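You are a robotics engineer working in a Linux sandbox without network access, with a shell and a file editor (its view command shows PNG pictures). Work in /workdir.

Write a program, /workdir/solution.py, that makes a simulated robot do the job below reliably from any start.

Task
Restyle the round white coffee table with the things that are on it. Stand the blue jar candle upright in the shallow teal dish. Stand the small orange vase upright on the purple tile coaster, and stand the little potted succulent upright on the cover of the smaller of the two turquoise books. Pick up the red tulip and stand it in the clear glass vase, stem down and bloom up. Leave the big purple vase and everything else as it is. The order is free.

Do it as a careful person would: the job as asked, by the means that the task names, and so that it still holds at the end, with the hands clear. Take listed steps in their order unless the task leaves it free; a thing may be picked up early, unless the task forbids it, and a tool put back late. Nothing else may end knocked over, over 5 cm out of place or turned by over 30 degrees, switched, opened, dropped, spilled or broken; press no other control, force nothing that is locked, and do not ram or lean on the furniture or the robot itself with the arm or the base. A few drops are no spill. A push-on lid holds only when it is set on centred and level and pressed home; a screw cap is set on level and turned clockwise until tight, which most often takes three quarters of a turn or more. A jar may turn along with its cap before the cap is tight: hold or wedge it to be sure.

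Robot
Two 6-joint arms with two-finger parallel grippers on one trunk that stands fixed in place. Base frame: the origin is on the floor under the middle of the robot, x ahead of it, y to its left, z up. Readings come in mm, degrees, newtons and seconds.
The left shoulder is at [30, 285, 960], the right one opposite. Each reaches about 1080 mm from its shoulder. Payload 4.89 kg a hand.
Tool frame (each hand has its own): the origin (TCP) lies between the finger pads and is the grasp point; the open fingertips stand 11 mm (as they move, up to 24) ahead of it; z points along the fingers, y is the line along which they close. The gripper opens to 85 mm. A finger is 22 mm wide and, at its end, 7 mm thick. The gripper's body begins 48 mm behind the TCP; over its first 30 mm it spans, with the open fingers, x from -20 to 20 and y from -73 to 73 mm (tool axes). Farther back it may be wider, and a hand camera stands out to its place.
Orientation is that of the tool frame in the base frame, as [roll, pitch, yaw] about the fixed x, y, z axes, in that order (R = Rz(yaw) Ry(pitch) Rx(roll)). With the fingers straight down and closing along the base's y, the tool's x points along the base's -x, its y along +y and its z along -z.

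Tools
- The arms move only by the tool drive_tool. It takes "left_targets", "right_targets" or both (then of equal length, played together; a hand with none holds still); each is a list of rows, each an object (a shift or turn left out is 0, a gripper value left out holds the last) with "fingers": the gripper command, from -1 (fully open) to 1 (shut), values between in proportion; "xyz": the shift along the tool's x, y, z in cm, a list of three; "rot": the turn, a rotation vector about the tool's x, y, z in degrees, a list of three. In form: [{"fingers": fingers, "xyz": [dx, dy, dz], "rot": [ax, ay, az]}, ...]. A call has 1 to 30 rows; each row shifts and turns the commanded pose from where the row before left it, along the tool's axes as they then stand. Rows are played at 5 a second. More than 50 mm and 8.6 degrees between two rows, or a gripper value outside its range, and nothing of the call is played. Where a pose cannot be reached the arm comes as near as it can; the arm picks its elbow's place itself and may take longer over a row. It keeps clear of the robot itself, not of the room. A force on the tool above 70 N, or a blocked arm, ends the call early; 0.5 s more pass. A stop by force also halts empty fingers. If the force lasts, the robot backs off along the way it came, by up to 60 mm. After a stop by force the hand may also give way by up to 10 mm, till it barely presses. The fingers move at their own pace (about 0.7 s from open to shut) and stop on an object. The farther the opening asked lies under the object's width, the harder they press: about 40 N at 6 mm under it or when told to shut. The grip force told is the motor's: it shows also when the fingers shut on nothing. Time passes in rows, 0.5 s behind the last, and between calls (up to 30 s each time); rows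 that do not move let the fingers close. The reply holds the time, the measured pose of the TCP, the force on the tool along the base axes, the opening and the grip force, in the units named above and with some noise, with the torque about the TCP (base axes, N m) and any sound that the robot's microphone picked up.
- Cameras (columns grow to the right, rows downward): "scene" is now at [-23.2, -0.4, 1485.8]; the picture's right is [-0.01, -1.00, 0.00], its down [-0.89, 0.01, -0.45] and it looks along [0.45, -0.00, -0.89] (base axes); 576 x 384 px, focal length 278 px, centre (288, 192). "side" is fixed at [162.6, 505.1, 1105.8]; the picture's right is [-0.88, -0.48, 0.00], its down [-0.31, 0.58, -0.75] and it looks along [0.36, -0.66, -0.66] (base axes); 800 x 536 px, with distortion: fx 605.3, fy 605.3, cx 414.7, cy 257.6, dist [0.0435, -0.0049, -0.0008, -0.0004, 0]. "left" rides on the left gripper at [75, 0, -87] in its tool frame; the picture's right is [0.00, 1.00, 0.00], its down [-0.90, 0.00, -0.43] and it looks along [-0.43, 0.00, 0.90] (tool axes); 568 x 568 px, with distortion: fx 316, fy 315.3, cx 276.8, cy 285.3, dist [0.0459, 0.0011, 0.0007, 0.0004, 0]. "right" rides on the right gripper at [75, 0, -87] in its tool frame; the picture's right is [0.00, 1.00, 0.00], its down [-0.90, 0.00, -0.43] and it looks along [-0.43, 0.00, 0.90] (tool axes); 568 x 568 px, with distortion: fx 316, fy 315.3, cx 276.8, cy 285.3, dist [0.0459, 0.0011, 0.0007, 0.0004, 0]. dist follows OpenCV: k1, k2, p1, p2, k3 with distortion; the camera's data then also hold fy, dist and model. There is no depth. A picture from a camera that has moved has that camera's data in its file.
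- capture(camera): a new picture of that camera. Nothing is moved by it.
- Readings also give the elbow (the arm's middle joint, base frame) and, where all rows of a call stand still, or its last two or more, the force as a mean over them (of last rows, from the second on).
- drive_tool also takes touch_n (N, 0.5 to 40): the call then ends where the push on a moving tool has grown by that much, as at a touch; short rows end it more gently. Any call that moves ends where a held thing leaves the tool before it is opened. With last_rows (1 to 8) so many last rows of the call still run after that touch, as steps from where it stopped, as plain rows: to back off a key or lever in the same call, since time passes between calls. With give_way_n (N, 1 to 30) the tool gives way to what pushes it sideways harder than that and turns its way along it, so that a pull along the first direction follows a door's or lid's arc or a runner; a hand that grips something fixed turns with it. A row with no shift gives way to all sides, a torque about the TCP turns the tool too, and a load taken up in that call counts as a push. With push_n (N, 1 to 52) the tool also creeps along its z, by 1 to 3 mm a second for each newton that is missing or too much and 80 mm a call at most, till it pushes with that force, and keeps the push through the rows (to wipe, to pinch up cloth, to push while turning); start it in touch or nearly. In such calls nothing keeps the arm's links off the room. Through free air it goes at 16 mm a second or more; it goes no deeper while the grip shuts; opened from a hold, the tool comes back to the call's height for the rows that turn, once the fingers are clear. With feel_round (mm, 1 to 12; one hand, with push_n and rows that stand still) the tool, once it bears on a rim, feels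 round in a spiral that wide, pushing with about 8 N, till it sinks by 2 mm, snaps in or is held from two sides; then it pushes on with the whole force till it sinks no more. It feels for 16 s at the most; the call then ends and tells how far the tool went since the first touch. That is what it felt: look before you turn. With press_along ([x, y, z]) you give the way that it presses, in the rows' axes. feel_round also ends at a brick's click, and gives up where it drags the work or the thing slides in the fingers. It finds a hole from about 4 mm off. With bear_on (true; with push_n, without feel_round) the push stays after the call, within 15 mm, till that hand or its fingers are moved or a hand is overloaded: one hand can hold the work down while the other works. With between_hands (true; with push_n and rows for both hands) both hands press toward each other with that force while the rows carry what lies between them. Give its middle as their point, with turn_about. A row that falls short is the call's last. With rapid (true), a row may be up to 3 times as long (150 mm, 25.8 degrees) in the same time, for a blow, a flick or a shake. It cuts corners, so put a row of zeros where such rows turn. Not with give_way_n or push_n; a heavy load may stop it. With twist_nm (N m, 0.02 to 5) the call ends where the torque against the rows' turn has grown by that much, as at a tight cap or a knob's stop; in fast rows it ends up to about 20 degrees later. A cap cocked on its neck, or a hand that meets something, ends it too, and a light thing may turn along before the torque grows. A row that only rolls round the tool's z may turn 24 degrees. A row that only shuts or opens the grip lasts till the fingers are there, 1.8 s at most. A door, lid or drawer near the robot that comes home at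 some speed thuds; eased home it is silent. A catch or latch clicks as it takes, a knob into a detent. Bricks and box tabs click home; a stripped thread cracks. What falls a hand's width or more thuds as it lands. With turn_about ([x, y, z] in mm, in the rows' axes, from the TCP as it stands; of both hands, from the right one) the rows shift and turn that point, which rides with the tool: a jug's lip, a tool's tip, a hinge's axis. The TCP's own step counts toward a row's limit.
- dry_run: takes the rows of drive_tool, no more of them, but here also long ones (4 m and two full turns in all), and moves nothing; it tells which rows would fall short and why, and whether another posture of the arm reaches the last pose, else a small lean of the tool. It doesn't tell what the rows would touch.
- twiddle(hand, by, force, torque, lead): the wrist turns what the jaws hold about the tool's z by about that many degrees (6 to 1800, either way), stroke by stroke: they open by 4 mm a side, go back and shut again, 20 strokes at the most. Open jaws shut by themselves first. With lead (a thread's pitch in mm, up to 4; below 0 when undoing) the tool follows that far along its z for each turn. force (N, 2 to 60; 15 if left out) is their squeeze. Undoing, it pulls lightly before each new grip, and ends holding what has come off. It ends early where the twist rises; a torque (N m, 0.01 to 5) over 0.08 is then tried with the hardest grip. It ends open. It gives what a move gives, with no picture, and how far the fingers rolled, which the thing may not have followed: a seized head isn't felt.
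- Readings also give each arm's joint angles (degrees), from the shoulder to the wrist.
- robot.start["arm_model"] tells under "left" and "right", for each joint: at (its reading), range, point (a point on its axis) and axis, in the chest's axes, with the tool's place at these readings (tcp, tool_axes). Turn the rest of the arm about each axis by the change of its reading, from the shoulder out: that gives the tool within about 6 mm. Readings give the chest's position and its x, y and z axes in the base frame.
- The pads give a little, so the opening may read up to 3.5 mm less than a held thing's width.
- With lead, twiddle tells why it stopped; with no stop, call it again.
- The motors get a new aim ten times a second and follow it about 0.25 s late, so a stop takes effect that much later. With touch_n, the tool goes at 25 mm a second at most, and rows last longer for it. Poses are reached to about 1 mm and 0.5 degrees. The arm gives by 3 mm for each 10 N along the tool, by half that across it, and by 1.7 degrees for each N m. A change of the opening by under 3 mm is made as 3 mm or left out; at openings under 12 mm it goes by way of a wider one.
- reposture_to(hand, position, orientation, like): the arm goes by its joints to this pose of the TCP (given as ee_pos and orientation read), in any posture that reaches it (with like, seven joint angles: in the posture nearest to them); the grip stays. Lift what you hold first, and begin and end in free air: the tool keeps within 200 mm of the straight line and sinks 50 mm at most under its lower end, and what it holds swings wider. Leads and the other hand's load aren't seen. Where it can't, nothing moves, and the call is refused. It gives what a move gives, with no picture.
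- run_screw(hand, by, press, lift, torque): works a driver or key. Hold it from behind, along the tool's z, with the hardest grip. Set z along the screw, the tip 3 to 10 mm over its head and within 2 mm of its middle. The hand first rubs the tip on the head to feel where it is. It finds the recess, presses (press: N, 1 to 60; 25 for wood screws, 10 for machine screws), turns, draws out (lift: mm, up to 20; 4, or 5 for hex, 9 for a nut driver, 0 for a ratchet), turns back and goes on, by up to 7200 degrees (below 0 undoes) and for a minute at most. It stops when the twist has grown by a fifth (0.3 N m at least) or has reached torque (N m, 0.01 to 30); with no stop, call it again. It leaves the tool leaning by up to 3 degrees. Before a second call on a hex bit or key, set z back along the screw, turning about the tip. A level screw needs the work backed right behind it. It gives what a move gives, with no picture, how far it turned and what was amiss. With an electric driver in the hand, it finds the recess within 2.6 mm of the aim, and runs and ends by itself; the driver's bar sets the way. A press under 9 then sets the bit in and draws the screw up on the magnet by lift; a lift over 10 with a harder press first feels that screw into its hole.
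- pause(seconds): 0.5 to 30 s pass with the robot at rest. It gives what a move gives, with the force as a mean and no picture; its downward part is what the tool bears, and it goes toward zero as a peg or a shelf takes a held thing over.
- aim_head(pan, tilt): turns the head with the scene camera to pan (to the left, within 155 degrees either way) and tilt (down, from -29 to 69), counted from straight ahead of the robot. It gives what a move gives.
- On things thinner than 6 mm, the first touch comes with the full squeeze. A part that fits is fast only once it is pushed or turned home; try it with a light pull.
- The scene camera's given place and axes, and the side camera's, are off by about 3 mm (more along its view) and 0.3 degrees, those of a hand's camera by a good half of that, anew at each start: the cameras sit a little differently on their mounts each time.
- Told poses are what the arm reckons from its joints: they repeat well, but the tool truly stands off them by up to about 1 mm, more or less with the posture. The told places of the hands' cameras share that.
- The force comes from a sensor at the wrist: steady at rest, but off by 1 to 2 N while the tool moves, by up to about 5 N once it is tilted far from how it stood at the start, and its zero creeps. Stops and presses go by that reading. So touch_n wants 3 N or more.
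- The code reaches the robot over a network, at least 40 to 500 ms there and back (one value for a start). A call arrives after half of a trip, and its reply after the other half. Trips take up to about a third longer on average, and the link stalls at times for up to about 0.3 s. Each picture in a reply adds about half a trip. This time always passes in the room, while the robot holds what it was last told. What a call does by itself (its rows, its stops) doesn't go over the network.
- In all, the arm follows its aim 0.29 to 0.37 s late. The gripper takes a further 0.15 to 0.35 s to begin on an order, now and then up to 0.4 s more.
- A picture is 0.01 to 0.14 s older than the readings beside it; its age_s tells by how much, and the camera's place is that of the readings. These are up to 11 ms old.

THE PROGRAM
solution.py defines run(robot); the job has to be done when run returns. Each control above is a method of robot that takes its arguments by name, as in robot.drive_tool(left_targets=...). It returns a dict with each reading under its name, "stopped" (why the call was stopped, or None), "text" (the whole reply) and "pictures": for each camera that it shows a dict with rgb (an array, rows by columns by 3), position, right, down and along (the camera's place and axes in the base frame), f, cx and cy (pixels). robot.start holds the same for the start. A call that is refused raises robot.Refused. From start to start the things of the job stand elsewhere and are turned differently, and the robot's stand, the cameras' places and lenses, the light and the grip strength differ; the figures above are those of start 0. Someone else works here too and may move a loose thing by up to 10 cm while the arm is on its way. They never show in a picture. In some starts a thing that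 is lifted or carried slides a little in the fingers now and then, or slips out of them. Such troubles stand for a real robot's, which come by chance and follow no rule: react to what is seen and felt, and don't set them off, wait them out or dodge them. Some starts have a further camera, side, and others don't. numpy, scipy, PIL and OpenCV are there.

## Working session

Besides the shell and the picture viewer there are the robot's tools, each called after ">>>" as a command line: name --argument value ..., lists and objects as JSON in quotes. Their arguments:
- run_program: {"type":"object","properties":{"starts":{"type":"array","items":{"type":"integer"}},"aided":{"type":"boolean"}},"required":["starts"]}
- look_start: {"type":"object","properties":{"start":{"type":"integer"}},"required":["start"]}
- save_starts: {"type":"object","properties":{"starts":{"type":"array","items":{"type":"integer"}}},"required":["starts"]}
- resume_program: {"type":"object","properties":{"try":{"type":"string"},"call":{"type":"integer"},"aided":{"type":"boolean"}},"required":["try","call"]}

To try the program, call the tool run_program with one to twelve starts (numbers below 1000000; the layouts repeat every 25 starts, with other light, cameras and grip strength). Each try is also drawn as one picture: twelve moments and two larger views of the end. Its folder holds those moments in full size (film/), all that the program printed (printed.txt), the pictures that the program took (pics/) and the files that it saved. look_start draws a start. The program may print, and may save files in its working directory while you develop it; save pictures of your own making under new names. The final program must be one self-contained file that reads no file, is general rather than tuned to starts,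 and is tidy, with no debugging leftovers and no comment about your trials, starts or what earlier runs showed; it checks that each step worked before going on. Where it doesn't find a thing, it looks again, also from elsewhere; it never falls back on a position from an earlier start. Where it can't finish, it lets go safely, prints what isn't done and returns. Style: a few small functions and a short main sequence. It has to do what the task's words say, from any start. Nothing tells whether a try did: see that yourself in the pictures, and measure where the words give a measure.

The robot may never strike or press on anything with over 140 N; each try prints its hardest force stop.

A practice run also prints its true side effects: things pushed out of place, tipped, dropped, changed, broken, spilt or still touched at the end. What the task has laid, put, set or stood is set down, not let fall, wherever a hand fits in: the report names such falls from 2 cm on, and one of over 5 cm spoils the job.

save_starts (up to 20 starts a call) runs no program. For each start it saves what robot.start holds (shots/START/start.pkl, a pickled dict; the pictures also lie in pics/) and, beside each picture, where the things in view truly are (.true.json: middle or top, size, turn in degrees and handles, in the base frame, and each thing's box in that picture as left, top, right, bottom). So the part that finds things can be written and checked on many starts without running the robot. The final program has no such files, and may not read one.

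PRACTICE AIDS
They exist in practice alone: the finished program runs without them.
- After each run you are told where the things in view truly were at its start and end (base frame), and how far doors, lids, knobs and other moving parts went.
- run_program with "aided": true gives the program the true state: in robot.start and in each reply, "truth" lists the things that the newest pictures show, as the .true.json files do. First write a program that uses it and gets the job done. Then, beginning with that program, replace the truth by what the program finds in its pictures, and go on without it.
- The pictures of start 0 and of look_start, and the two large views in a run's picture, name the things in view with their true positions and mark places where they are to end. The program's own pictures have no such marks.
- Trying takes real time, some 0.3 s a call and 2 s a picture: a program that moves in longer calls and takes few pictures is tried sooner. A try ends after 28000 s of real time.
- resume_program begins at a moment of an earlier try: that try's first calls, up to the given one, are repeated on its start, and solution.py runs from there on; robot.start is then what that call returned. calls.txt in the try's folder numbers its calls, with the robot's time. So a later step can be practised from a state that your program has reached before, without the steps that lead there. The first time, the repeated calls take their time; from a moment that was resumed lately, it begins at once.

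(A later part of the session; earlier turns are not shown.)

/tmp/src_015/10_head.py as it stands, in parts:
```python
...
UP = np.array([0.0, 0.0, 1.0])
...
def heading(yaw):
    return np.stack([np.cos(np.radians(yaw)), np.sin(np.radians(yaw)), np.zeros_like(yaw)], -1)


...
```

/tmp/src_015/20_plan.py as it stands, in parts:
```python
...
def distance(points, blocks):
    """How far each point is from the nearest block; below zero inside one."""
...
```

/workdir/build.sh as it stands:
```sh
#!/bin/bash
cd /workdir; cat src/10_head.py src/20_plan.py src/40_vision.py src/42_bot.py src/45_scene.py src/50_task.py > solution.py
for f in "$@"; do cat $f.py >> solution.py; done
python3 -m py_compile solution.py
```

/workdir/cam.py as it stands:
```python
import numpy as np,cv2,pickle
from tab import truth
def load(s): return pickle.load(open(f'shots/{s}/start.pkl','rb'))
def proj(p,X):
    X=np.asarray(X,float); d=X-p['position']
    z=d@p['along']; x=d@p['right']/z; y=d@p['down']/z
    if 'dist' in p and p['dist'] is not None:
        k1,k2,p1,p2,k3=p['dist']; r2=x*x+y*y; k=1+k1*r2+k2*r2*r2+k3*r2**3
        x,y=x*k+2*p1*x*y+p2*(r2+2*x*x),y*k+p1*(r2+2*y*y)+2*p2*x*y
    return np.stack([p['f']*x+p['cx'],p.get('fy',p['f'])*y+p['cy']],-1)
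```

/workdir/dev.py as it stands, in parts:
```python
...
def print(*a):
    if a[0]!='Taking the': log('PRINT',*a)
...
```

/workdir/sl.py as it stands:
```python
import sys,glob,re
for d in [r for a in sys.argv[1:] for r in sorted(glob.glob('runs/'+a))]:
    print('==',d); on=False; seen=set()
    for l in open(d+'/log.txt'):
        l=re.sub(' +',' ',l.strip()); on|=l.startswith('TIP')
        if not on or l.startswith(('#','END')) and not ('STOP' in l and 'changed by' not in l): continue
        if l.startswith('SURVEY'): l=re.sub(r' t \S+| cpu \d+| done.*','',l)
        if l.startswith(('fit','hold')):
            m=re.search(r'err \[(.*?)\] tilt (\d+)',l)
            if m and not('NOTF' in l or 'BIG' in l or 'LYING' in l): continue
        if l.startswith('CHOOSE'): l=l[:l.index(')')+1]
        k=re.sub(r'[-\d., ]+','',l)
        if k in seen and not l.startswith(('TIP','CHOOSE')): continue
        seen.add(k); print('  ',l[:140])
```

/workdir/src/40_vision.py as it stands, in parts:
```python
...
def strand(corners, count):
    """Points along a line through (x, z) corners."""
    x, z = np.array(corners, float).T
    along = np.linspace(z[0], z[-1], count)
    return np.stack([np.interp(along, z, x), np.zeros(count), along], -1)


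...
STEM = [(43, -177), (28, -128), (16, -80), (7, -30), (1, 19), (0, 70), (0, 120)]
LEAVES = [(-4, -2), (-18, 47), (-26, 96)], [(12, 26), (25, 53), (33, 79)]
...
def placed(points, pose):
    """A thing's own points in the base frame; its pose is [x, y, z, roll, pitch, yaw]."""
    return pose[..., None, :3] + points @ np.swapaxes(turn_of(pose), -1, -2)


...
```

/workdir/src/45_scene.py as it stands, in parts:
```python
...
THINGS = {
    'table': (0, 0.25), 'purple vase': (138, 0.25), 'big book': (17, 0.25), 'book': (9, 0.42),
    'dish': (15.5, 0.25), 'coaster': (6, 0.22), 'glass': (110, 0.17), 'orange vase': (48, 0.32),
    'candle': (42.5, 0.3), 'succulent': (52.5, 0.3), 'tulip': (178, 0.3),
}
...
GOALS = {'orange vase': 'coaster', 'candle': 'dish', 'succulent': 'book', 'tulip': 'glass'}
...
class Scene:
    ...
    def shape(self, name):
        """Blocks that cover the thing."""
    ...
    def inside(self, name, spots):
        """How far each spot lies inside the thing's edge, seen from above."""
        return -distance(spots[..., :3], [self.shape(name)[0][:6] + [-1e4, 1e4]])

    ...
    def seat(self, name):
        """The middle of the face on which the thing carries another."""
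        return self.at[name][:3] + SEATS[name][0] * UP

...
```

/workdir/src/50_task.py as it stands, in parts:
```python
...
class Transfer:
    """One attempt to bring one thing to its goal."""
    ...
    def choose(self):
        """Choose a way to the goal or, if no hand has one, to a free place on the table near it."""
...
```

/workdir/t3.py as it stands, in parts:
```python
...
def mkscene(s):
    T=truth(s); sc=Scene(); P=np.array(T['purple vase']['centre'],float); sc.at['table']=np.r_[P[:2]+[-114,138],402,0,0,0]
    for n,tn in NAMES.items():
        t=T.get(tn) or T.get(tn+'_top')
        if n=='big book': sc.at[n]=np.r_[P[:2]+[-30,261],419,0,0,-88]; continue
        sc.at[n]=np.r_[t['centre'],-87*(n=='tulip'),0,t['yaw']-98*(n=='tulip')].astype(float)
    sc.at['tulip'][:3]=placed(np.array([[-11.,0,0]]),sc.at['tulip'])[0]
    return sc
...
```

>>> run_program --starts '[52,53,54,57,61,64,65,67]' --aided true

```text
start 52: the program ran to its end; ended at 275 s after 87 calls; force stops 0; side effects: tulip red on the floor; tulip red is still touched; tulip red was dropped, not set down; picture: runs/018_start52/film.png
truly, at the start (base frame, mm): jar candle middle [571.0, 4.0, 444.0], turned 56.0 degrees; teal dish middle [565.0, 141.0, 418.0], turned -90.0 degrees; small orange vase middle [850.0, 131.0, 502.0], turned -90.0 degrees; tile coaster middle [616.0, 315.0, 408.0], turned -106.0 degrees; succulent middle [730.0, -234.0, 454.0], turned -90.0 degrees; Sea Glass book middle [855.0, 151.0, 445.0], turned -94.0 degrees; red tulip middle [456.0, 26.0, 421.0], turned -90.0 degrees; glass vase top [612.0, -204.0, 414.0], turned -2.0 degrees; flowering branch middle [853.0, -68.0, 676.0], turned -90.0 degrees; glass vase middle [612.0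, -204.0, 512.0], turned -2.0 degrees; purple vase middle [850.0, -90.0, 540.0], turned -90.0 degrees; Coastal Houses book middle [820.0, 171.0, 419.0], turned -88.0 degrees
truly, at the end (base frame, mm): jar candle middle [571.0, 4.0, 444.0], turned 56.0 degrees; teal dish middle [565.0, 141.0, 418.0], turned -90.0 degrees; small orange vase middle [850.0, 131.0, 502.0], turned -90.0 degrees; tile coaster middle [616.0, 315.0, 408.0], turned -106.0 degrees; succulent middle [730.0, -234.0, 454.0], turned -90.0 degrees; Sea Glass book middle [855.0, 151.0, 445.0], turned -94.0 degrees; red tulip middle [219.0, -158.0, 86.0], turned -25.0 degrees

start 53: the program ran to its end; ended at 256 s after 87 calls; force stops 0; side effects: tulip red on the floor; picture: runs/018_start53/film.png
truly, at the start (base frame, mm): jar candle middle [522.0, 1.0, 444.0], turned -114.0 degrees; teal dish middle [515.0, 146.0, 418.0], turned -90.0 degrees; small orange vase middle [800.0, 136.0, 502.0], turned -90.0 degrees; tile coaster middle [556.0, 309.0, 408.0], turned -15.0 degrees; succulent middle [680.0, -229.0, 454.0], turned -90.0 degrees; Sea Glass book middle [805.0, 156.0, 445.0], turned -94.0 degrees; red tulip middle [406.0, 31.0, 421.0], turned -90.0 degrees; glass vase top [549.0, -168.0, 414.0], turned 89.0 degrees; flowering branch middle [803.0, -63.0, 676.0], turned -90.0 degrees; glass vase middle [549.0, -168.0, 512.0], turned 89.0 degrees; purple vase middle [800.0, -85.0, 540.0], turned -90.0 degrees; Coastal Houses book middle [770.0, 176.0, 419.0], turned -88.0 degrees
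truly, at the end (base frame, mm): jar candle middle [522.0, 1.0, 444.0], turned -114.0 degrees; teal dish middle [515.0, 146.0, 418.0], turned -90.0 degrees; small orange vase middle [800.0, 136.0, 502.0], turned -90.0 degrees; tile coaster middle [556.0, 309.0, 408.0], turned -15.0 degrees; succulent middle [680.0, -229.0, 454.0], turned -90.0 degrees; Sea Glass book middle [805.0, 156.0, 445.0], turned -94.0 degrees; red tulip middle [402.0, -248.0, 27.0], turned 151.0 degrees

start 54: the program ran to its end; ended at 91 s after 39 calls; force stops 0; side effects: none; picture: runs/018_start54/film.png
truly, at the start (base frame, mm): jar candle middle [642.0, -93.0, 444.0], turned 83.0 degrees; teal dish middle [633.0, 122.0, 418.0], turned -174.0 degrees; small orange vase middle [883.0, 95.0, 502.0], turned -90.0 degrees; tile coaster middle [638.0, 275.0, 408.0], turned 99.0 degrees; succulent middle [763.0, -270.0, 454.0], turned -90.0 degrees; Sea Glass book middle [888.0, 115.0, 445.0], turned -94.0 degrees; red tulip middle [489.0, -10.0, 421.0], turned -90.0 degrees; glass vase middle [633.0, -230.0, 512.0], turned -90.0 degrees; Coastal Houses book middle [853.0, 135.0, 419.0], turned -88.0 degrees; flowering branch middle [886.0, -104.0, 676.0], turned -90.0 degrees; purple vase middle [883.0, -126.0, 540.0], turned -90.0 degrees
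truly, at the end (base frame, mm): jar candle middle [642.0, -93.0, 444.0], turned 83.0 degrees; teal dish middle [633.0, 122.0, 418.0], turned -174.0 degrees; small orange vase middle [883.0, 95.0, 502.0], turned -90.0 degrees; tile coaster middle [638.0, 275.0, 408.0], turned 99.0 degrees; succulent middle [763.0, -270.0, 454.0], turned -90.0 degrees; Sea Glass book middle [888.0, 115.0, 445.0], turned -94.0 degrees; red tulip middle [530.0, -81.0, 421.0], turned -91.0 degrees

start 57: the program ran to its end; ended at 264 s after 87 calls; force stops 0; side effects: tulip red on the floor; tulip red was dropped, not set down; picture: runs/018_start57/film.png
truly, at the start (base frame, mm): jar candle middle [582.0, -50.0, 444.0], turned 77.0 degrees; teal dish middle [613.0, 99.0, 418.0], turned 178.0 degrees; small orange vase middle [859.0, 95.0, 502.0], turned -90.0 degrees; tile coaster middle [628.0, 277.0, 408.0], turned 77.0 degrees; succulent middle [739.0, -270.0, 454.0], turned -90.0 degrees; Sea Glass book middle [864.0, 115.0, 445.0], turned -94.0 degrees; red tulip middle [465.0, -10.0, 421.0], turned -90.0 degrees; glass vase middle [616.0, -185.0, 512.0], turned -165.0 degrees; flowering branch middle [862.0, -104.0, 676.0], turned -90.0 degrees; purple vase middle [859.0, -126.0, 540.0], turned -90.0 degrees; Coastal Houses book middle [829.0, 135.0, 419.0], turned -88.0 degrees
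truly, at the end (base frame, mm): jar candle middle [582.0, -50.0, 444.0], turned 77.0 degrees; teal dish middle [613.0, 99.0, 418.0], turned 178.0 degrees; small orange vase middle [859.0, 95.0, 502.0], turned -90.0 degrees; tile coaster middle [628.0, 277.0, 408.0], turned 77.0 degrees; succulent middle [739.0, -270.0, 454.0], turned -90.0 degrees; Sea Glass book middle [864.0, 115.0, 445.0], turned -94.0 degrees; red tulip middle [488.0, -201.0, 12.0], turned 165.0 degrees

start 61: the program ran to its end; ended at 265 s after 87 calls; force stops 0; side effects: tulip red on the floor; picture: runs/018_start61/film.png
truly, at the start (base frame, mm): jar candle middle [686.0, -31.0, 444.0], turned 68.0 degrees; teal dish middle [568.0, 155.0, 418.0], turned -90.0 degrees; small orange vase middle [853.0, 145.0, 502.0], turned -90.0 degrees; tile coaster middle [581.0, 326.0, 408.0], turned -177.0 degrees; succulent middle [733.0, -220.0, 454.0], turned -90.0 degrees; Sea Glass book middle [858.0, 165.0, 445.0], turned -94.0 degrees; red tulip middle [459.0, 40.0, 421.0], turned -90.0 degrees; glass vase top [603.0, -180.0, 414.0], turned -90.0 degrees; flowering branch middle [856.0, -54.0, 676.0], turned -90.0 degrees; glass vase middle [603.0, -180.0, 512.0], turned -90.0 degrees; purple vase middle [853.0, -76.0, 540.0], turned -90.0 degrees; Coastal Houses book middle [823.0, 185.0, 419.0], turned -88.0 degrees
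truly, at the end (base frame, mm): jar candle middle [686.0, -31.0, 444.0], turned 68.0 degrees; teal dish middle [568.0, 155.0, 418.0], turned -90.0 degrees; small orange vase middle [853.0, 145.0, 502.0], turned -90.0 degrees; tile coaster middle [581.0, 326.0, 408.0], turned -177.0 degrees; succulent middle [733.0, -220.0, 454.0], turned -90.0 degrees; Sea Glass book middle [858.0, 165.0, 445.0], turned -94.0 degrees; red tulip middle [586.0, -173.0, 27.0], turned 135.0 degrees

start 64: the program ran to its end; ended at 287 s after 87 calls; force stops 0; side effects: tulip red on the floor; picture: runs/018_start64/film.png
truly, at the start (base frame, mm): jar candle middle [606.0, -26.0, 444.0], turned -143.0 degrees; teal dish middle [565.0, 122.0, 418.0], turned -90.0 degrees; small orange vase middle [850.0, 112.0, 502.0], turned -90.0 degrees; tile coaster middle [600.0, 267.0, 408.0], turned -90.0 degrees; succulent middle [730.0, -253.0, 454.0], turned -90.0 degrees; Sea Glass book middle [855.0, 132.0, 445.0], turned -94.0 degrees; red tulip middle [456.0, 7.0, 421.0], turned -90.0 degrees; glass vase middle [606.0, -168.0, 512.0], turned -162.0 degrees; purple vase middle [850.0, -109.0, 540.0], turned -90.0 degrees; flowering branch middle [853.0, -87.0, 676.0], turned -90.0 degrees; Coastal Houses book middle [820.0, 152.0, 419.0], turned -88.0 degrees
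truly, at the end (base frame, mm): jar candle middle [606.0, -26.0, 444.0], turned -143.0 degrees; teal dish middle [565.0, 122.0, 418.0], turned -90.0 degrees; small orange vase middle [850.0, 112.0, 502.0], turned -90.0 degrees; tile coaster middle [600.0, 267.0, 408.0], turned -90.0 degrees; succulent middle [730.0, -253.0, 454.0], turned -90.0 degrees; Sea Glass book middle [855.0, 132.0, 445.0], turned -94.0 degrees; red tulip middle [573.0, -519.0, 27.0], turned 109.0 degrees

start 65: the program ran to its end; ended at 133 s after 64 calls; force stops 0; side effects: none; picture: runs/018_start65/film.png
truly, at the start (base frame, mm): jar candle middle [560.0, -39.0, 444.0], turned 124.0 degrees; teal dish middle [515.0, 119.0, 418.0], turned -90.0 degrees; small orange vase middle [800.0, 109.0, 502.0], turned -90.0 degrees; tile coaster middle [546.0, 284.0, 408.0], turned 72.0 degrees; succulent middle [680.0, -256.0, 454.0], turned -90.0 degrees; Sea Glass book middle [805.0, 129.0, 445.0], turned -94.0 degrees; red tulip middle [406.0, 4.0, 421.0], turned -90.0 degrees; glass vase top [560.0, -216.0, 414.0], turned 94.0 degrees; glass vase middle [560.0, -216.0, 512.0], turned 94.0 degrees; flowering branch middle [803.0, -90.0, 676.0], turned -90.0 degrees; Coastal Houses book middle [770.0, 149.0, 419.0], turned -88.0 degrees; purple vase middle [800.0, -112.0, 540.0], turned -90.0 degrees
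truly, at the end (base frame, mm): jar candle middle [560.0, -39.0, 444.0], turned 124.0 degrees; teal dish middle [515.0, 119.0, 418.0], turned -90.0 degrees; small orange vase middle [800.0, 109.0, 502.0], turned -90.0 degrees; tile coaster middle [546.0, 284.0, 408.0], turned 72.0 degrees; succulent middle [680.0, -256.0, 454.0], turned -90.0 degrees; Sea Glass book middle [805.0, 129.0, 445.0], turned -94.0 degrees; red tulip middle [568.0, -218.0, 590.0], turned -14.0 degrees

start 67: the program ran to its end; ended at 92 s after 39 calls; force stops 0; side effects: none; picture: runs/018_start67/film.png
truly, at the start (base frame, mm): jar candle middle [608.0, -177.0, 444.0], turned 175.0 degrees; teal dish middle [565.0, 27.0, 418.0], turned -90.0 degrees; small orange vase middle [850.0, 17.0, 502.0], turned -90.0 degrees; tile coaster middle [615.0, 199.0, 408.0], turned -52.0 degrees; succulent middle [730.0, -348.0, 454.0], turned -90.0 degrees; Sea Glass book middle [855.0, 37.0, 445.0], turned -94.0 degrees; red tulip middle [456.0, -88.0, 421.0], turned -90.0 degrees; glass vase middle [600.0, -308.0, 512.0], turned -90.0 degrees; purple vase middle [850.0, -204.0, 540.0], turned -90.0 degrees; flowering branch middle [853.0, -182.0, 676.0], turned -90.0 degrees; Coastal Houses book middle [820.0, 57.0, 419.0], turned -88.0 degrees
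truly, at the end (base frame, mm): jar candle middle [608.0, -177.0, 444.0], turned 175.0 degrees; teal dish middle [565.0, 27.0, 418.0], turned -90.0 degrees; small orange vase middle [850.0, 17.0, 502.0], turned -90.0 degrees; tile coaster middle [615.0, 199.0, 408.0], turned -52.0 degrees; succulent middle [730.0, -348.0, 454.0], turned -90.0 degrees; Sea Glass book middle [855.0, 37.0, 445.0], turned -94.0 degrees; red tulip middle [573.0, -135.0, 429.0], turned -104.0 degrees
```

```bash
cd /workdir && python3 sl.py '018_*'
```

```text
== runs/018_start52
   TIP tulip 0.50 [ 496. -107. 610.6 -85.6 -6.2]
   SOUND ['heard: thud, thud']
   PRINT Trouble: staged slip
   fit tulip [11, 12, 13] [469.2 25. 455.2 -83.9 -4.7 172.1] 0.00 err [238.3 182.5 370. ] tilt 111 BIG NOTFOUND
   SURVEY pic 17 missing ['tulip']
   PRINT Not done: tulip
== runs/018_start53
   TIP tulip 0.81 [ 487.8 -110.7 733.9 -84.7 14.4]
   SOUND ['heard: thud']
   PRINT Trouble: staged slip
   fit tulip [11, 12, 13] [418.9 27. 461. -87. -0.1 172.5] 0.00 err [ 6. 276.4 434. ] tilt 7 BIG NOTFOUND
   SURVEY pic 17 missing ['tulip']
   PRINT Not done: tulip
== runs/018_start54
   TIP tulip 0.71 [ 548.3 -150. 666.3 -90.7 7.7]
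   PRINT Trouble: staged slip
   SURVEY pic 13 missing []
   PRINT Trouble: there is no room to take it or to set it down
   PRINT Not done: tulip
== runs/018_start57
   TIP tulip 0.41 [ 473.9 -101.9 583.2 -90.8 -11. ]
   SOUND ['heard: thud']
   PRINT Trouble: staged slip
   fit tulip [11, 12, 13] [479.4 -14.5 460.6 -86.9 -3.5 171.9] 0.00 err [-19.5 188.1 449.3] tilt 162 BIG NOTFOUND
   SURVEY pic 17 missing ['tulip']
   PRINT Not done: tulip
== runs/018_start61
   TIP tulip 0.85 [ 563.9 -134. 775.6 -89.4 16.5]
   SOUND ['heard: thud, thud, thud']
   PRINT Trouble: staged slip
   fit tulip [11, 12, 13] [472.8 37. 461.5 -87. 0. 172.6] 0.00 err [-124.1 211.4 434.5] tilt 7 BIG NOTFOUND
   SURVEY pic 17 missing ['tulip']
   PRINT Not done: tulip
== runs/018_start64
   TIP tulip 0.62 [491.8 -90.9 635.9 -82.6 2.6]
   SOUND ['heard: thud']
   PRINT Trouble: staged slip
   fit tulip [11, 12, 13] [468.5 4.8 462.2 -87.6 -5. 172.5] 0.00 err [-115.3 525.3 436.2] tilt 7 BIG NOTFOUND
   SURVEY pic 17 missing ['tulip']
   PRINT Not done: tulip
== runs/018_start65
   TIP tulip 0.25 [ 419.8 -107.9 537. -86.5 -19. ]
   PRINT Trouble: staged slip
   SURVEY pic 13 missing []
   CHOOSE tulip glass right (4, 55, 6, 276)
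   PRINT All four things stand in their places.
== runs/018_start67
   TIP tulip 0.59 [ 497.5 -216.1 630.2 -85.4 -0.6]
   SOUND ['heard: thud']
   PRINT Trouble: staged slip
   fit tulip [11, 12, 13] [ 555.8 -135.5 421. 87. 0. 354.8] 0.45 err [-6.2 -1.5 -8. ] tilt 131 BIG
   SURVEY pic 13 missing []
   PRINT Trouble: there is no room to take it or to set it down
   PRINT Not done: tulip
```

```bash
cd /workdir; ./build.sh; cat > t8.py <<'E'
# planning after someone has moved the target by 50..100 mm
from t3 import *
import copy
rng=np.random.default_rng(int(sys.argv[1])); names=sys.argv[2:] or GOALS; R={}
def gap(sc,n):
    if n=='tulip': pts=placed(np.vstack([strand(STEM,12),[[0,0,150]]]+[strand(l,3) for l in LEAVES]),sc.at[n]); r=np.r_[[4]*12,20,[8]*6]
    else: pts=sc.at[n][None,:3]; r=43
    B=[p[:6]+[0,1e4] for o in sc.at if o not in (n,'table')+(('book','big book') if n=='orange vase' else ()) for p in sc.shape(o) if p[6]<600]
    g=(distance(pts,B)-r).min()
    return min(g,(sc.inside('book' if n=='orange vase' else 'table',pts)-(0 if n=='tulip' else 20)).min())
for s in range(int(sys.argv[1]),25,2):
    sc=mkscene(s)
    for n in GOALS:
        p0=sc.at[n].copy()
        for k in range(4 if n in names else 0):
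            for _ in range(50):
                sc.at[n]=p0+np.r_[heading(np.array(rng.uniform(0,360)))*rng.uniform(50,100),0,0,0]
                if gap(sc,n)>15: break
            else: continue
            res='FAIL'
            for tr in (0,2,5):
                t=Transfer(None,sc,n,tr)
                try: t.choose(); res='try%d%s'%(tr,' relay'*(t.goal=='table')); break
                except Trouble: pass
            R.setdefault(n,[]).append(res)
            if res=='FAIL': print(s,n,sc.at[n][:2]-p0[:2],'gap %.0f'%gap(sc,n),end=' | ')
        sc.at[n]=np.r_[sc.seat(GOALS[n])+THINGS[n][0]*UP,0,0,0]
print()
from collections import Counter
for n in R: print(n,dict(Counter(R[n])))
E
timeout 570 python3 t8.py 0 > /tmp/a.txt 2>&1 & timeout 570 python3 t8.py 1 > /tmp/b.txt 2>&1; wait; cat /tmp/a.txt /tmp/b.txt
```

```text
4 tulip [ 58. -48.] gap 17 | 
orange vase {'try0': 51, 'try5': 1}
candle {'try0': 52}
succulent {'try0': 47, 'try0 relay': 5}
tulip {'try0': 41, 'FAIL': 1}

orange vase {'try0': 47, 'try5': 1}
candle {'try0': 48}
succulent {'try0': 47, 'try0 relay': 1}
tulip {'try0': 41}
```

```bash
cd /workdir && ./build.sh dev slip; echo "SLIP=DO=list(POTS)" >> solution.py
```

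```text
(no output)
```

>>> run_program --starts '[52,53,54,57,61,64,65,67]' --aided true

```text
start 52: the program ran to its end; ended at 336 s after 179 calls; force stops 0; side effects: vase orange was dropped, not set down; small orange vase was let fall 5 cm into its place; picture: runs/019_start52/film.png
truly, at the start (base frame, mm): jar candle middle [571.0, 4.0, 444.0], turned 56.0 degrees; teal dish middle [565.0, 141.0, 418.0], turned -90.0 degrees; small orange vase middle [850.0, 131.0, 502.0], turned -90.0 degrees; tile coaster middle [616.0, 315.0, 408.0], turned -106.0 degrees; succulent middle [730.0, -234.0, 454.0], turned -90.0 degrees; Sea Glass book middle [855.0, 151.0, 445.0], turned -94.0 degrees; red tulip middle [456.0, 26.0, 421.0], turned -90.0 degrees; glass vase top [612.0, -204.0, 414.0], turned -2.0 degrees; flowering branch middle [853.0, -68.0, 676.0], turned -90.0 degrees; glass vase middle [612.0, -204.0, 512.0], turned -2.0 degrees; purple vase middle [850.0, -90.0, 540.0], turned -90.0 degrees; Coastal Houses book middle [820.0, 171.0, 419.0], turned -88.0 degrees
truly, at the end (base frame, mm): jar candle middle [565.0, 142.0, 450.0], turned 59.0 degrees; teal dish middle [565.0, 141.0, 418.0], turned -90.0 degrees; small orange vase middle [622.0, 315.0, 462.0], turned -62.0 degrees; tile coaster middle [616.0, 315.0, 408.0], turned -106.0 degrees; succulent middle [855.0, 153.0, 506.0], turned -171.0 degrees; Sea Glass book middle [855.0, 151.0, 445.0], turned -94.0 degrees; red tulip middle [456.0, 26.0, 421.0], turned -90.0 degrees

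start 53: the program ran to its end; ended at 433 s after 254 calls; force stops 0; side effects: vase orange tipped; candle jar tipped; candle jar was dropped, not set down; jar candle was let fall 9 cm into its place; picture: runs/019_start53/film.png
truly, at the start (base frame, mm): jar candle middle [522.0, 1.0, 444.0], turned -114.0 degrees; teal dish middle [515.0, 146.0, 418.0], turned -90.0 degrees; small orange vase middle [800.0, 136.0, 502.0], turned -90.0 degrees; tile coaster middle [556.0, 309.0, 408.0], turned -15.0 degrees; succulent middle [680.0, -229.0, 454.0], turned -90.0 degrees; Sea Glass book middle [805.0, 156.0, 445.0], turned -94.0 degrees; red tulip middle [406.0, 31.0, 421.0], turned -90.0 degrees; glass vase top [549.0, -168.0, 414.0], turned 89.0 degrees; flowering branch middle [803.0, -63.0, 676.0], turned -90.0 degrees; glass vase middle [549.0, -168.0, 512.0], turned 89.0 degrees; purple vase middle [800.0, -85.0, 540.0], turned -90.0 degrees; Coastal Houses book middle [770.0, 176.0, 419.0], turned -88.0 degrees
truly, at the end (base frame, mm): jar candle middle [518.0, -16.0, 439.0], turned -1.0 degrees; teal dish middle [511.0, 142.0, 418.0], turned -87.0 degrees; small orange vase middle [557.0, 305.0, 455.0], turned -127.0 degrees; tile coaster middle [556.0, 309.0, 408.0], turned -15.0 degrees; succulent middle [807.0, 163.0, 506.0], turned -159.0 degrees; Sea Glass book middle [805.0, 156.0, 445.0], turned -94.0 degrees; red tulip middle [406.0, 31.0, 421.0], turned -90.0 degrees

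start 54: the program ran to its end; ended at 385 s after 214 calls; force stops 0; side effects: vase orange was dropped, not set down; small orange vase was let fall 6 cm into its place; picture: runs/019_start54/film.png
truly, at the start (base frame, mm): jar candle middle [642.0, -93.0, 444.0], turned 83.0 degrees; teal dish middle [633.0, 122.0, 418.0], turned -174.0 degrees; small orange vase middle [883.0, 95.0, 502.0], turned -90.0 degrees; tile coaster middle [638.0, 275.0, 408.0], turned 99.0 degrees; succulent middle [763.0, -270.0, 454.0], turned -90.0 degrees; Sea Glass book middle [888.0, 115.0, 445.0], turned -94.0 degrees; red tulip middle [489.0, -10.0, 421.0], turned -90.0 degrees; glass vase middle [633.0, -230.0, 512.0], turned -90.0 degrees; Coastal Houses book middle [853.0, 135.0, 419.0], turned -88.0 degrees; flowering branch middle [886.0, -104.0, 676.0], turned -90.0 degrees; purple vase middle [883.0, -126.0, 540.0], turned -90.0 degrees
truly, at the end (base frame, mm): jar candle middle [634.0, 122.0, 450.0], turned 83.0 degrees; teal dish middle [632.0, 121.0, 418.0], turned -174.0 degrees; small orange vase middle [657.0, 258.0, 462.0], turned -146.0 degrees; tile coaster middle [638.0, 275.0, 408.0], turned 99.0 degrees; succulent middle [889.0, 115.0, 506.0], turned -161.0 degrees; Sea Glass book middle [888.0, 115.0, 445.0], turned -94.0 degrees; red tulip middle [489.0, -10.0, 421.0], turned -90.0 degrees

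start 57: the program ran to its end; ended at 341 s after 180 calls; force stops 0; side effects: vase orange was dropped, not set down; small orange vase was let fall 6 cm into its place; picture: runs/019_start57/film.png
truly, at the start (base frame, mm): jar candle middle [582.0, -50.0, 444.0], turned 77.0 degrees; teal dish middle [613.0, 99.0, 418.0], turned 178.0 degrees; small orange vase middle [859.0, 95.0, 502.0], turned -90.0 degrees; tile coaster middle [628.0, 277.0, 408.0], turned 77.0 degrees; succulent middle [739.0, -270.0, 454.0], turned -90.0 degrees; Sea Glass book middle [864.0, 115.0, 445.0], turned -94.0 degrees; red tulip middle [465.0, -10.0, 421.0], turned -90.0 degrees; glass vase middle [616.0, -185.0, 512.0], turned -165.0 degrees; flowering branch middle [862.0, -104.0, 676.0], turned -90.0 degrees; purple vase middle [859.0, -126.0, 540.0], turned -90.0 degrees; Coastal Houses book middle [829.0, 135.0, 419.0], turned -88.0 degrees
truly, at the end (base frame, mm): jar candle middle [613.0, 98.0, 450.0], turned 76.0 degrees; teal dish middle [612.0, 97.0, 418.0], turned 177.0 degrees; small orange vase middle [626.0, 269.0, 462.0], turned -15.0 degrees; tile coaster middle [628.0, 277.0, 408.0], turned 77.0 degrees; succulent middle [836.0, 115.0, 506.0], turned -39.0 degrees; Sea Glass book middle [864.0, 115.0, 445.0], turned -94.0 degrees; red tulip middle [465.0, -10.0, 421.0], turned -90.0 degrees

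start 61: the program ran to its end; ended at 334 s after 181 calls; force stops 0; side effects: none; picture: runs/019_start61/film.png
truly, at the start (base frame, mm): jar candle middle [686.0, -31.0, 444.0], turned 68.0 degrees; teal dish middle [568.0, 155.0, 418.0], turned -90.0 degrees; small orange vase middle [853.0, 145.0, 502.0], turned -90.0 degrees; tile coaster middle [581.0, 326.0, 408.0], turned -177.0 degrees; succulent middle [733.0, -220.0, 454.0], turned -90.0 degrees; Sea Glass book middle [858.0, 165.0, 445.0], turned -94.0 degrees; red tulip middle [459.0, 40.0, 421.0], turned -90.0 degrees; glass vase top [603.0, -180.0, 414.0], turned -90.0 degrees; flowering branch middle [856.0, -54.0, 676.0], turned -90.0 degrees; glass vase middle [603.0, -180.0, 512.0], turned -90.0 degrees; purple vase middle [853.0, -76.0, 540.0], turned -90.0 degrees; Coastal Houses book middle [823.0, 185.0, 419.0], turned -88.0 degrees
truly, at the end (base frame, mm): jar candle middle [568.0, 155.0, 450.0], turned 69.0 degrees; teal dish middle [568.0, 155.0, 418.0], turned -90.0 degrees; small orange vase middle [586.0, 328.0, 462.0], turned -78.0 degrees; tile coaster middle [581.0, 326.0, 408.0], turned -177.0 degrees; succulent middle [858.0, 162.0, 506.0], turned 166.0 degrees; Sea Glass book middle [858.0, 165.0, 445.0], turned -94.0 degrees; red tulip middle [459.0, 40.0, 421.0], turned -90.0 degrees

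start 64: the program ran to its end; ended at 297 s after 137 calls; force stops 0; side effects: candle jar tipped; succulent tipped; succulent was dropped, not set down; candle jar was dropped, not set down; jar candle was let fall 7 cm into its place; succulent was let fall 20 cm into its place; picture: runs/019_start64/film.png
truly, at the start (base frame, mm): jar candle middle [606.0, -26.0, 444.0], turned -143.0 degrees; teal dish middle [565.0, 122.0, 418.0], turned -90.0 degrees; small orange vase middle [850.0, 112.0, 502.0], turned -90.0 degrees; tile coaster middle [600.0, 267.0, 408.0], turned -90.0 degrees; succulent middle [730.0, -253.0, 454.0], turned -90.0 degrees; Sea Glass book middle [855.0, 132.0, 445.0], turned -94.0 degrees; red tulip middle [456.0, 7.0, 421.0], turned -90.0 degrees; glass vase middle [606.0, -168.0, 512.0], turned -162.0 degrees; purple vase middle [850.0, -109.0, 540.0], turned -90.0 degrees; flowering branch middle [853.0, -87.0, 676.0], turned -90.0 degrees; Coastal Houses book middle [820.0, 152.0, 419.0], turned -88.0 degrees
truly, at the end (base frame, mm): jar candle middle [554.0, 141.0, 456.0], turned -147.0 degrees; teal dish middle [565.0, 122.0, 418.0], turned -90.0 degrees; small orange vase middle [603.0, 269.0, 462.0], turned -78.0 degrees; tile coaster middle [597.0, 268.0, 408.0], turned -91.0 degrees; succulent middle [683.0, -104.0, 446.0], turned 162.0 degrees; Sea Glass book middle [855.0, 132.0, 445.0], turned -94.0 degrees; red tulip middle [456.0, 7.0, 421.0], turned -90.0 degrees

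start 65: the program ran to its end; ended at 328 s after 188 calls; force stops 0; side effects: none; picture: runs/019_start65/film.png
truly, at the start (base frame, mm): jar candle middle [560.0, -39.0, 444.0], turned 124.0 degrees; teal dish middle [515.0, 119.0, 418.0], turned -90.0 degrees; small orange vase middle [800.0, 109.0, 502.0], turned -90.0 degrees; tile coaster middle [546.0, 284.0, 408.0], turned 72.0 degrees; succulent middle [680.0, -256.0, 454.0], turned -90.0 degrees; Sea Glass book middle [805.0, 129.0, 445.0], turned -94.0 degrees; red tulip middle [406.0, 4.0, 421.0], turned -90.0 degrees; glass vase top [560.0, -216.0, 414.0], turned 94.0 degrees; glass vase middle [560.0, -216.0, 512.0], turned 94.0 degrees; flowering branch middle [803.0, -90.0, 676.0], turned -90.0 degrees; Coastal Houses book middle [770.0, 149.0, 419.0], turned -88.0 degrees; purple vase middle [800.0, -112.0, 540.0], turned -90.0 degrees
truly, at the end (base frame, mm): jar candle middle [515.0, 119.0, 450.0], turned 121.0 degrees; teal dish middle [514.0, 118.0, 418.0], turned -91.0 degrees; small orange vase middle [544.0, 280.0, 462.0], turned -125.0 degrees; tile coaster middle [545.0, 284.0, 408.0], turned 72.0 degrees; succulent middle [805.0, 129.0, 506.0], turned 145.0 degrees; Sea Glass book middle [806.0, 129.0, 445.0], turned -94.0 degrees; red tulip middle [406.0, 4.0, 421.0], turned -90.0 degrees

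start 67: the program ran to its end; ended at 216 s after 101 calls; force stops 0; side effects: vase orange tipped; candle jar tipped; succulent tipped; candle jar was dropped, not set down; vase orange was dropped, not set down; succulent was dropped, not set down; picture: runs/019_start67/film.png
truly, at the start (base frame, mm): jar candle middle [608.0, -177.0, 444.0], turned 175.0 degrees; teal dish middle [565.0, 27.0, 418.0], turned -90.0 degrees; small orange vase middle [850.0, 17.0, 502.0], turned -90.0 degrees; tile coaster middle [615.0, 199.0, 408.0], turned -52.0 degrees; succulent middle [730.0, -348.0, 454.0], turned -90.0 degrees; Sea Glass book middle [855.0, 37.0, 445.0], turned -94.0 degrees; red tulip middle [456.0, -88.0, 421.0], turned -90.0 degrees; glass vase middle [600.0, -308.0, 512.0], turned -90.0 degrees; purple vase middle [850.0, -204.0, 540.0], turned -90.0 degrees; flowering branch middle [853.0, -182.0, 676.0], turned -90.0 degrees; Coastal Houses book middle [820.0, 57.0, 419.0], turned -88.0 degrees
truly, at the end (base frame, mm): jar candle middle [571.0, 33.0, 445.0], turned -169.0 degrees; teal dish middle [562.0, 28.0, 418.0], turned -90.0 degrees; small orange vase middle [665.0, 90.0, 444.0], turned 8.0 degrees; tile coaster middle [615.0, 199.0, 408.0], turned -52.0 degrees; succulent middle [697.0, -260.0, 446.0], turned -165.0 degrees; Sea Glass book middle [855.0, 37.0, 445.0], turned -94.0 degrees; red tulip middle [456.0, -88.0, 421.0], turned -90.0 degrees; glass vase middle [600.0, -308.0, 512.0], turned -90.0 degrees
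```

```bash
cd /workdir && python3 sl.py '019_*' | grep -v 'staged slip\|SURVEY pic [0-9]* missing \[\]' | cut -c1-130
```

```text
== runs/019_start52
   TIP orange vase 0.78 [645.4 295. 519. 16.1 45.3]
   CHOOSE orange vase coaster left (6, 35, 3, 47)
   CHOOSE candle dish left (4, 30, 0, 56)
   TIP candle 0.41 [ 570.2 28.1 526.9 -127.8 30.2]
   CHOOSE candle dish left (4, 15, 0, 55)
   CHOOSE succulent book right (8, 45, 0, 55)
   TIP succulent 0.58 [686.8 -86.1 686.8 28.2 45.2]
   SOUND ['heard: thud']
   CHOOSE succulent book left (5, 35, 0, 57)
   PRINT All four things stand in their places.
== runs/019_start53
   TIP orange vase 0.26 [706.4 202.3 551.5 -0.6 45.1]
   fit orange vase [11, 12, 13] [614.2 211.1 445.4 -64. 0. 133.1] 0.60 err [0.2 4.1 3.4] tilt 111 LYING
   CHOOSE orange vase coaster left (6, 35, 3, 47)
   CHOOSE orange vase coaster left (6, 35, 3, 47)
   fit orange vase [31, 32, 33] [530.2 264.7 461.1 -64. 0. 329.7] 0.61 err [1.2 5.7 8.1] tilt 119 BIG LYING
   CHOOSE orange vase coaster left (-6, 20, 1, 50)
   CHOOSE candle dish left (4, 30, 0, 56)
   TIP candle 0.75 [516.7 74.5 541.3 -69.5 29.9]
   fit candle [57, 58, 59] [518.2 -14.1 442.1 -88. 0. 194.9] 0.51 err [0.2 1.9 3.1] tilt 89 LYING
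   PRINT Trouble: there is no room to take it or to set it down
   CHOOSE succulent book right (8, 45, 0, 55)
   TIP succulent 0.62 [650.3 -57.8 687.7 14.5 44.9]
   SOUND ['heard: thud']
   fit succulent [73, 74, 75] [657.1 -76.5 465.2 -79. 0. 32.4] 0.42 err [ 11.1 -18.5 11.2] tilt 0 BIG LYING
   CHOOSE succulent book left (8, 45, 0, 55)
   CHOOSE succulent book left (0, 20, 0, 60)
   CHOOSE succulent book left (0, 20, 0, 60)
   CHOOSE orange vase coaster left (8, 45, 2, 46)
   CHOOSE orange vase coaster left (-6, 20, 1, 50)
   PRINT Not done: orange vase, candle
== runs/019_start54
   TIP orange vase 0.65 [ 712.8 252.4 530.9 -117. 45.2]
   fit orange vase [16, 17, 18] [699.9 210.6 453.4 -64. 0. 207.2] 0.55 err [0.9 3.6 2.4] tilt 49 LYING
   CHOOSE orange vase coaster left (6, -45, -2, 46)
   CHOOSE candle dish left (4, 30, 0, 56)
   PRINT Trouble: it has slid too far in the jaws
   CHOOSE candle dish left (4, 15, 0, 55)
   TIP candle 0.32 [ 640.1 -47.1 509. -140.5 15. ]
   CHOOSE candle dish left (0, -15, 0, 55)
   CHOOSE succulent book right (8, 45, 0, 55)
   TIP succulent 0.92 [798.7 52.4 581.4 2.9 45. ]
   fit succulent [78, 79, 80] [727.5 -49.2 447.7 -79. 0. 55.5] 0.58 err [2.5 1.8 1.7] tilt 79 LYING
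   CHOOSE succulent book left (5, 35, 0, 57)
   PRINT All four things stand in their places.
== runs/019_start57
   TIP orange vase 0.79 [662.8 250.4 522.6 17.5 45.1]
   fit orange vase [11, 12, 13] [676.6 187.7 449.3 -64. 0. 206.1] 0.58 err [0.6 0.7 2.3] tilt 63 LYING
   CHOOSE orange vase coaster left (6, -45, -2, 46)
   fit coaster [24, 25, 26] [628.9 268.4 408. 0. 0. 0. ] 0.08 err [ 0.9 -8.6 0. ] tilt 0 NOTFOUND
   CHOOSE candle dish left (4, 30, 0, 56)
   TIP candle 0.19 [ 585. -36. 515.6 -131. 30. ]
   CHOOSE candle dish left (4, 15, 0, 55)
   CHOOSE succulent book right (8, 45, 0, 55)
   TIP succulent 0.36 [ 704.6 -245.4 699.7 35.5 44.9]
   SOUND ['heard: thud']
   fit succulent [63, 64, 65] [ 764.5 -323.5 448.4 -79. 0. 228.6] 0.51 err [2.5 0.5 2.4] tilt 79 LYING
   CHOOSE succulent book right (8, 45, 0, 55)
   PRINT All four things stand in their places.
== runs/019_start61
   TIP orange vase 0.34 [ 728.8 232.3 539.2 -101. 35.2]
   CHOOSE orange vase coaster left (6, 35, 3, 47)
   CHOOSE candle dish left (4, 30, 0, 56)
   TIP candle 0.65 [630.3 38.4 517.7 -70. 30.1]
   CHOOSE candle dish left (4, 15, 0, 55)
   CHOOSE succulent book right (8, 45, 0, 55)
   TIP succulent 0.95 [780.2 104.7 576.3 1.4 44.5]
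   CHOOSE succulent book left (8, 45, 0, 55)
   PRINT All four things stand in their places.
== runs/019_start64
   TIP orange vase 0.63 [661.5 230.3 522.4 -54.3 45.2]
   CHOOSE orange vase coaster left (6, 35, 3, 47)
   CHOOSE candle dish left (4, 30, 0, 56)
   TIP candle 0.92 [576.2 84.5 541.2 -67.2 29.8]
   fit candle [37, 38, 39] [572. 97.9 429.9 -88. 0. 293.3] 0.40 err [ 18. -43.1 -26.1] tilt 68 BIG LYING
   PRINT Trouble: there is no room to take it or to set it down
   CHOOSE succulent book right (5, 35, 0, 57)
   CHOOSE succulent book right (5, 35, 0, 57)
   TIP succulent 0.67 [696.3 -28.9 658.8 10.9 35.5]
   SOUND ['heard: thud']
   fit succulent [58, 59, 60] [ 681.9 -100.1 450.3 -79. 0. 153.9] 0.52 err [-1.1 3.9 4.3] tilt 79 LYING
   PRINT Not done: candle, succulent
== runs/019_start65
   TIP orange vase 0.68 [ 631.3 260.2 528.8 -124.1 44.9]
   fit orange vase [16, 17, 18] [610.2 181.8 446.2 -88. 0. 162.3] 0.63 err [-0.8 2.8 3.2] tilt 87 LYING
   CHOOSE orange vase coaster left (6, 35, 3, 47)
   fit orange vase [19] [609.3 176.3 452.5 -88. 0. 159.4] 0.62 err [-1.7 -2.7 9.5] tilt 87 BIG LYING
   CHOOSE candle dish left (4, 30, 0, 56)
   TIP candle 0.50 [543.3 -1.1 523. -68.1 30. ]
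   CHOOSE candle dish left (4, 15, 0, 55)
   CHOOSE succulent book right (8, 45, 0, 55)
   TIP succulent 0.82 [672.4 41.4 608. 6.7 45. ]
   SOUND ['heard: thud']
   fit succulent [68, 69, 70] [599.3 -20.6 449. -79. 0. 128. ] 0.60 err [-2.7 2.4 3. ] tilt 79 LYING
   CHOOSE succulent book left (8, 45, 0, 55)
   PRINT All four things stand in their places.
== runs/019_start67
   TIP orange vase 0.73 [651.2 166.3 518.5 6.2 45.3]
   fit orange vase [11, 12, 13] [666.1 92.5 444.4 -88. 0. 193.1] 0.62 err [1.1 2.5 0.4] tilt 87 LYING
   PRINT Trouble: there is no room to take it or to set it down
   CHOOSE candle dish right (4, 15, 0, 55)
   TIP candle 0.88 [ 575.7 -24.9 535.5 -112.1 15.2]
   fit candle [27, 28, 29] [570.8 34.3 446.2 -88. 0. 11.4] 0.59 err [-0.2 1.3 1.2] tilt 89 LYING
   CHOOSE succulent book right (8, 45, 0, 55)
   TIP succulent 0.50 [ 687.4 -209.7 685.9 18.8 45.2]
   SOUND ['heard: thud']
   fit succulent [43, 44, 45] [ 702.2 -259.9 444.3 -79. 0. 196. ] 0.43 err [ 5.2 0.1 -1.7] tilt 79 LYING
   PRINT Not done: orange vase, candle, succulent
```

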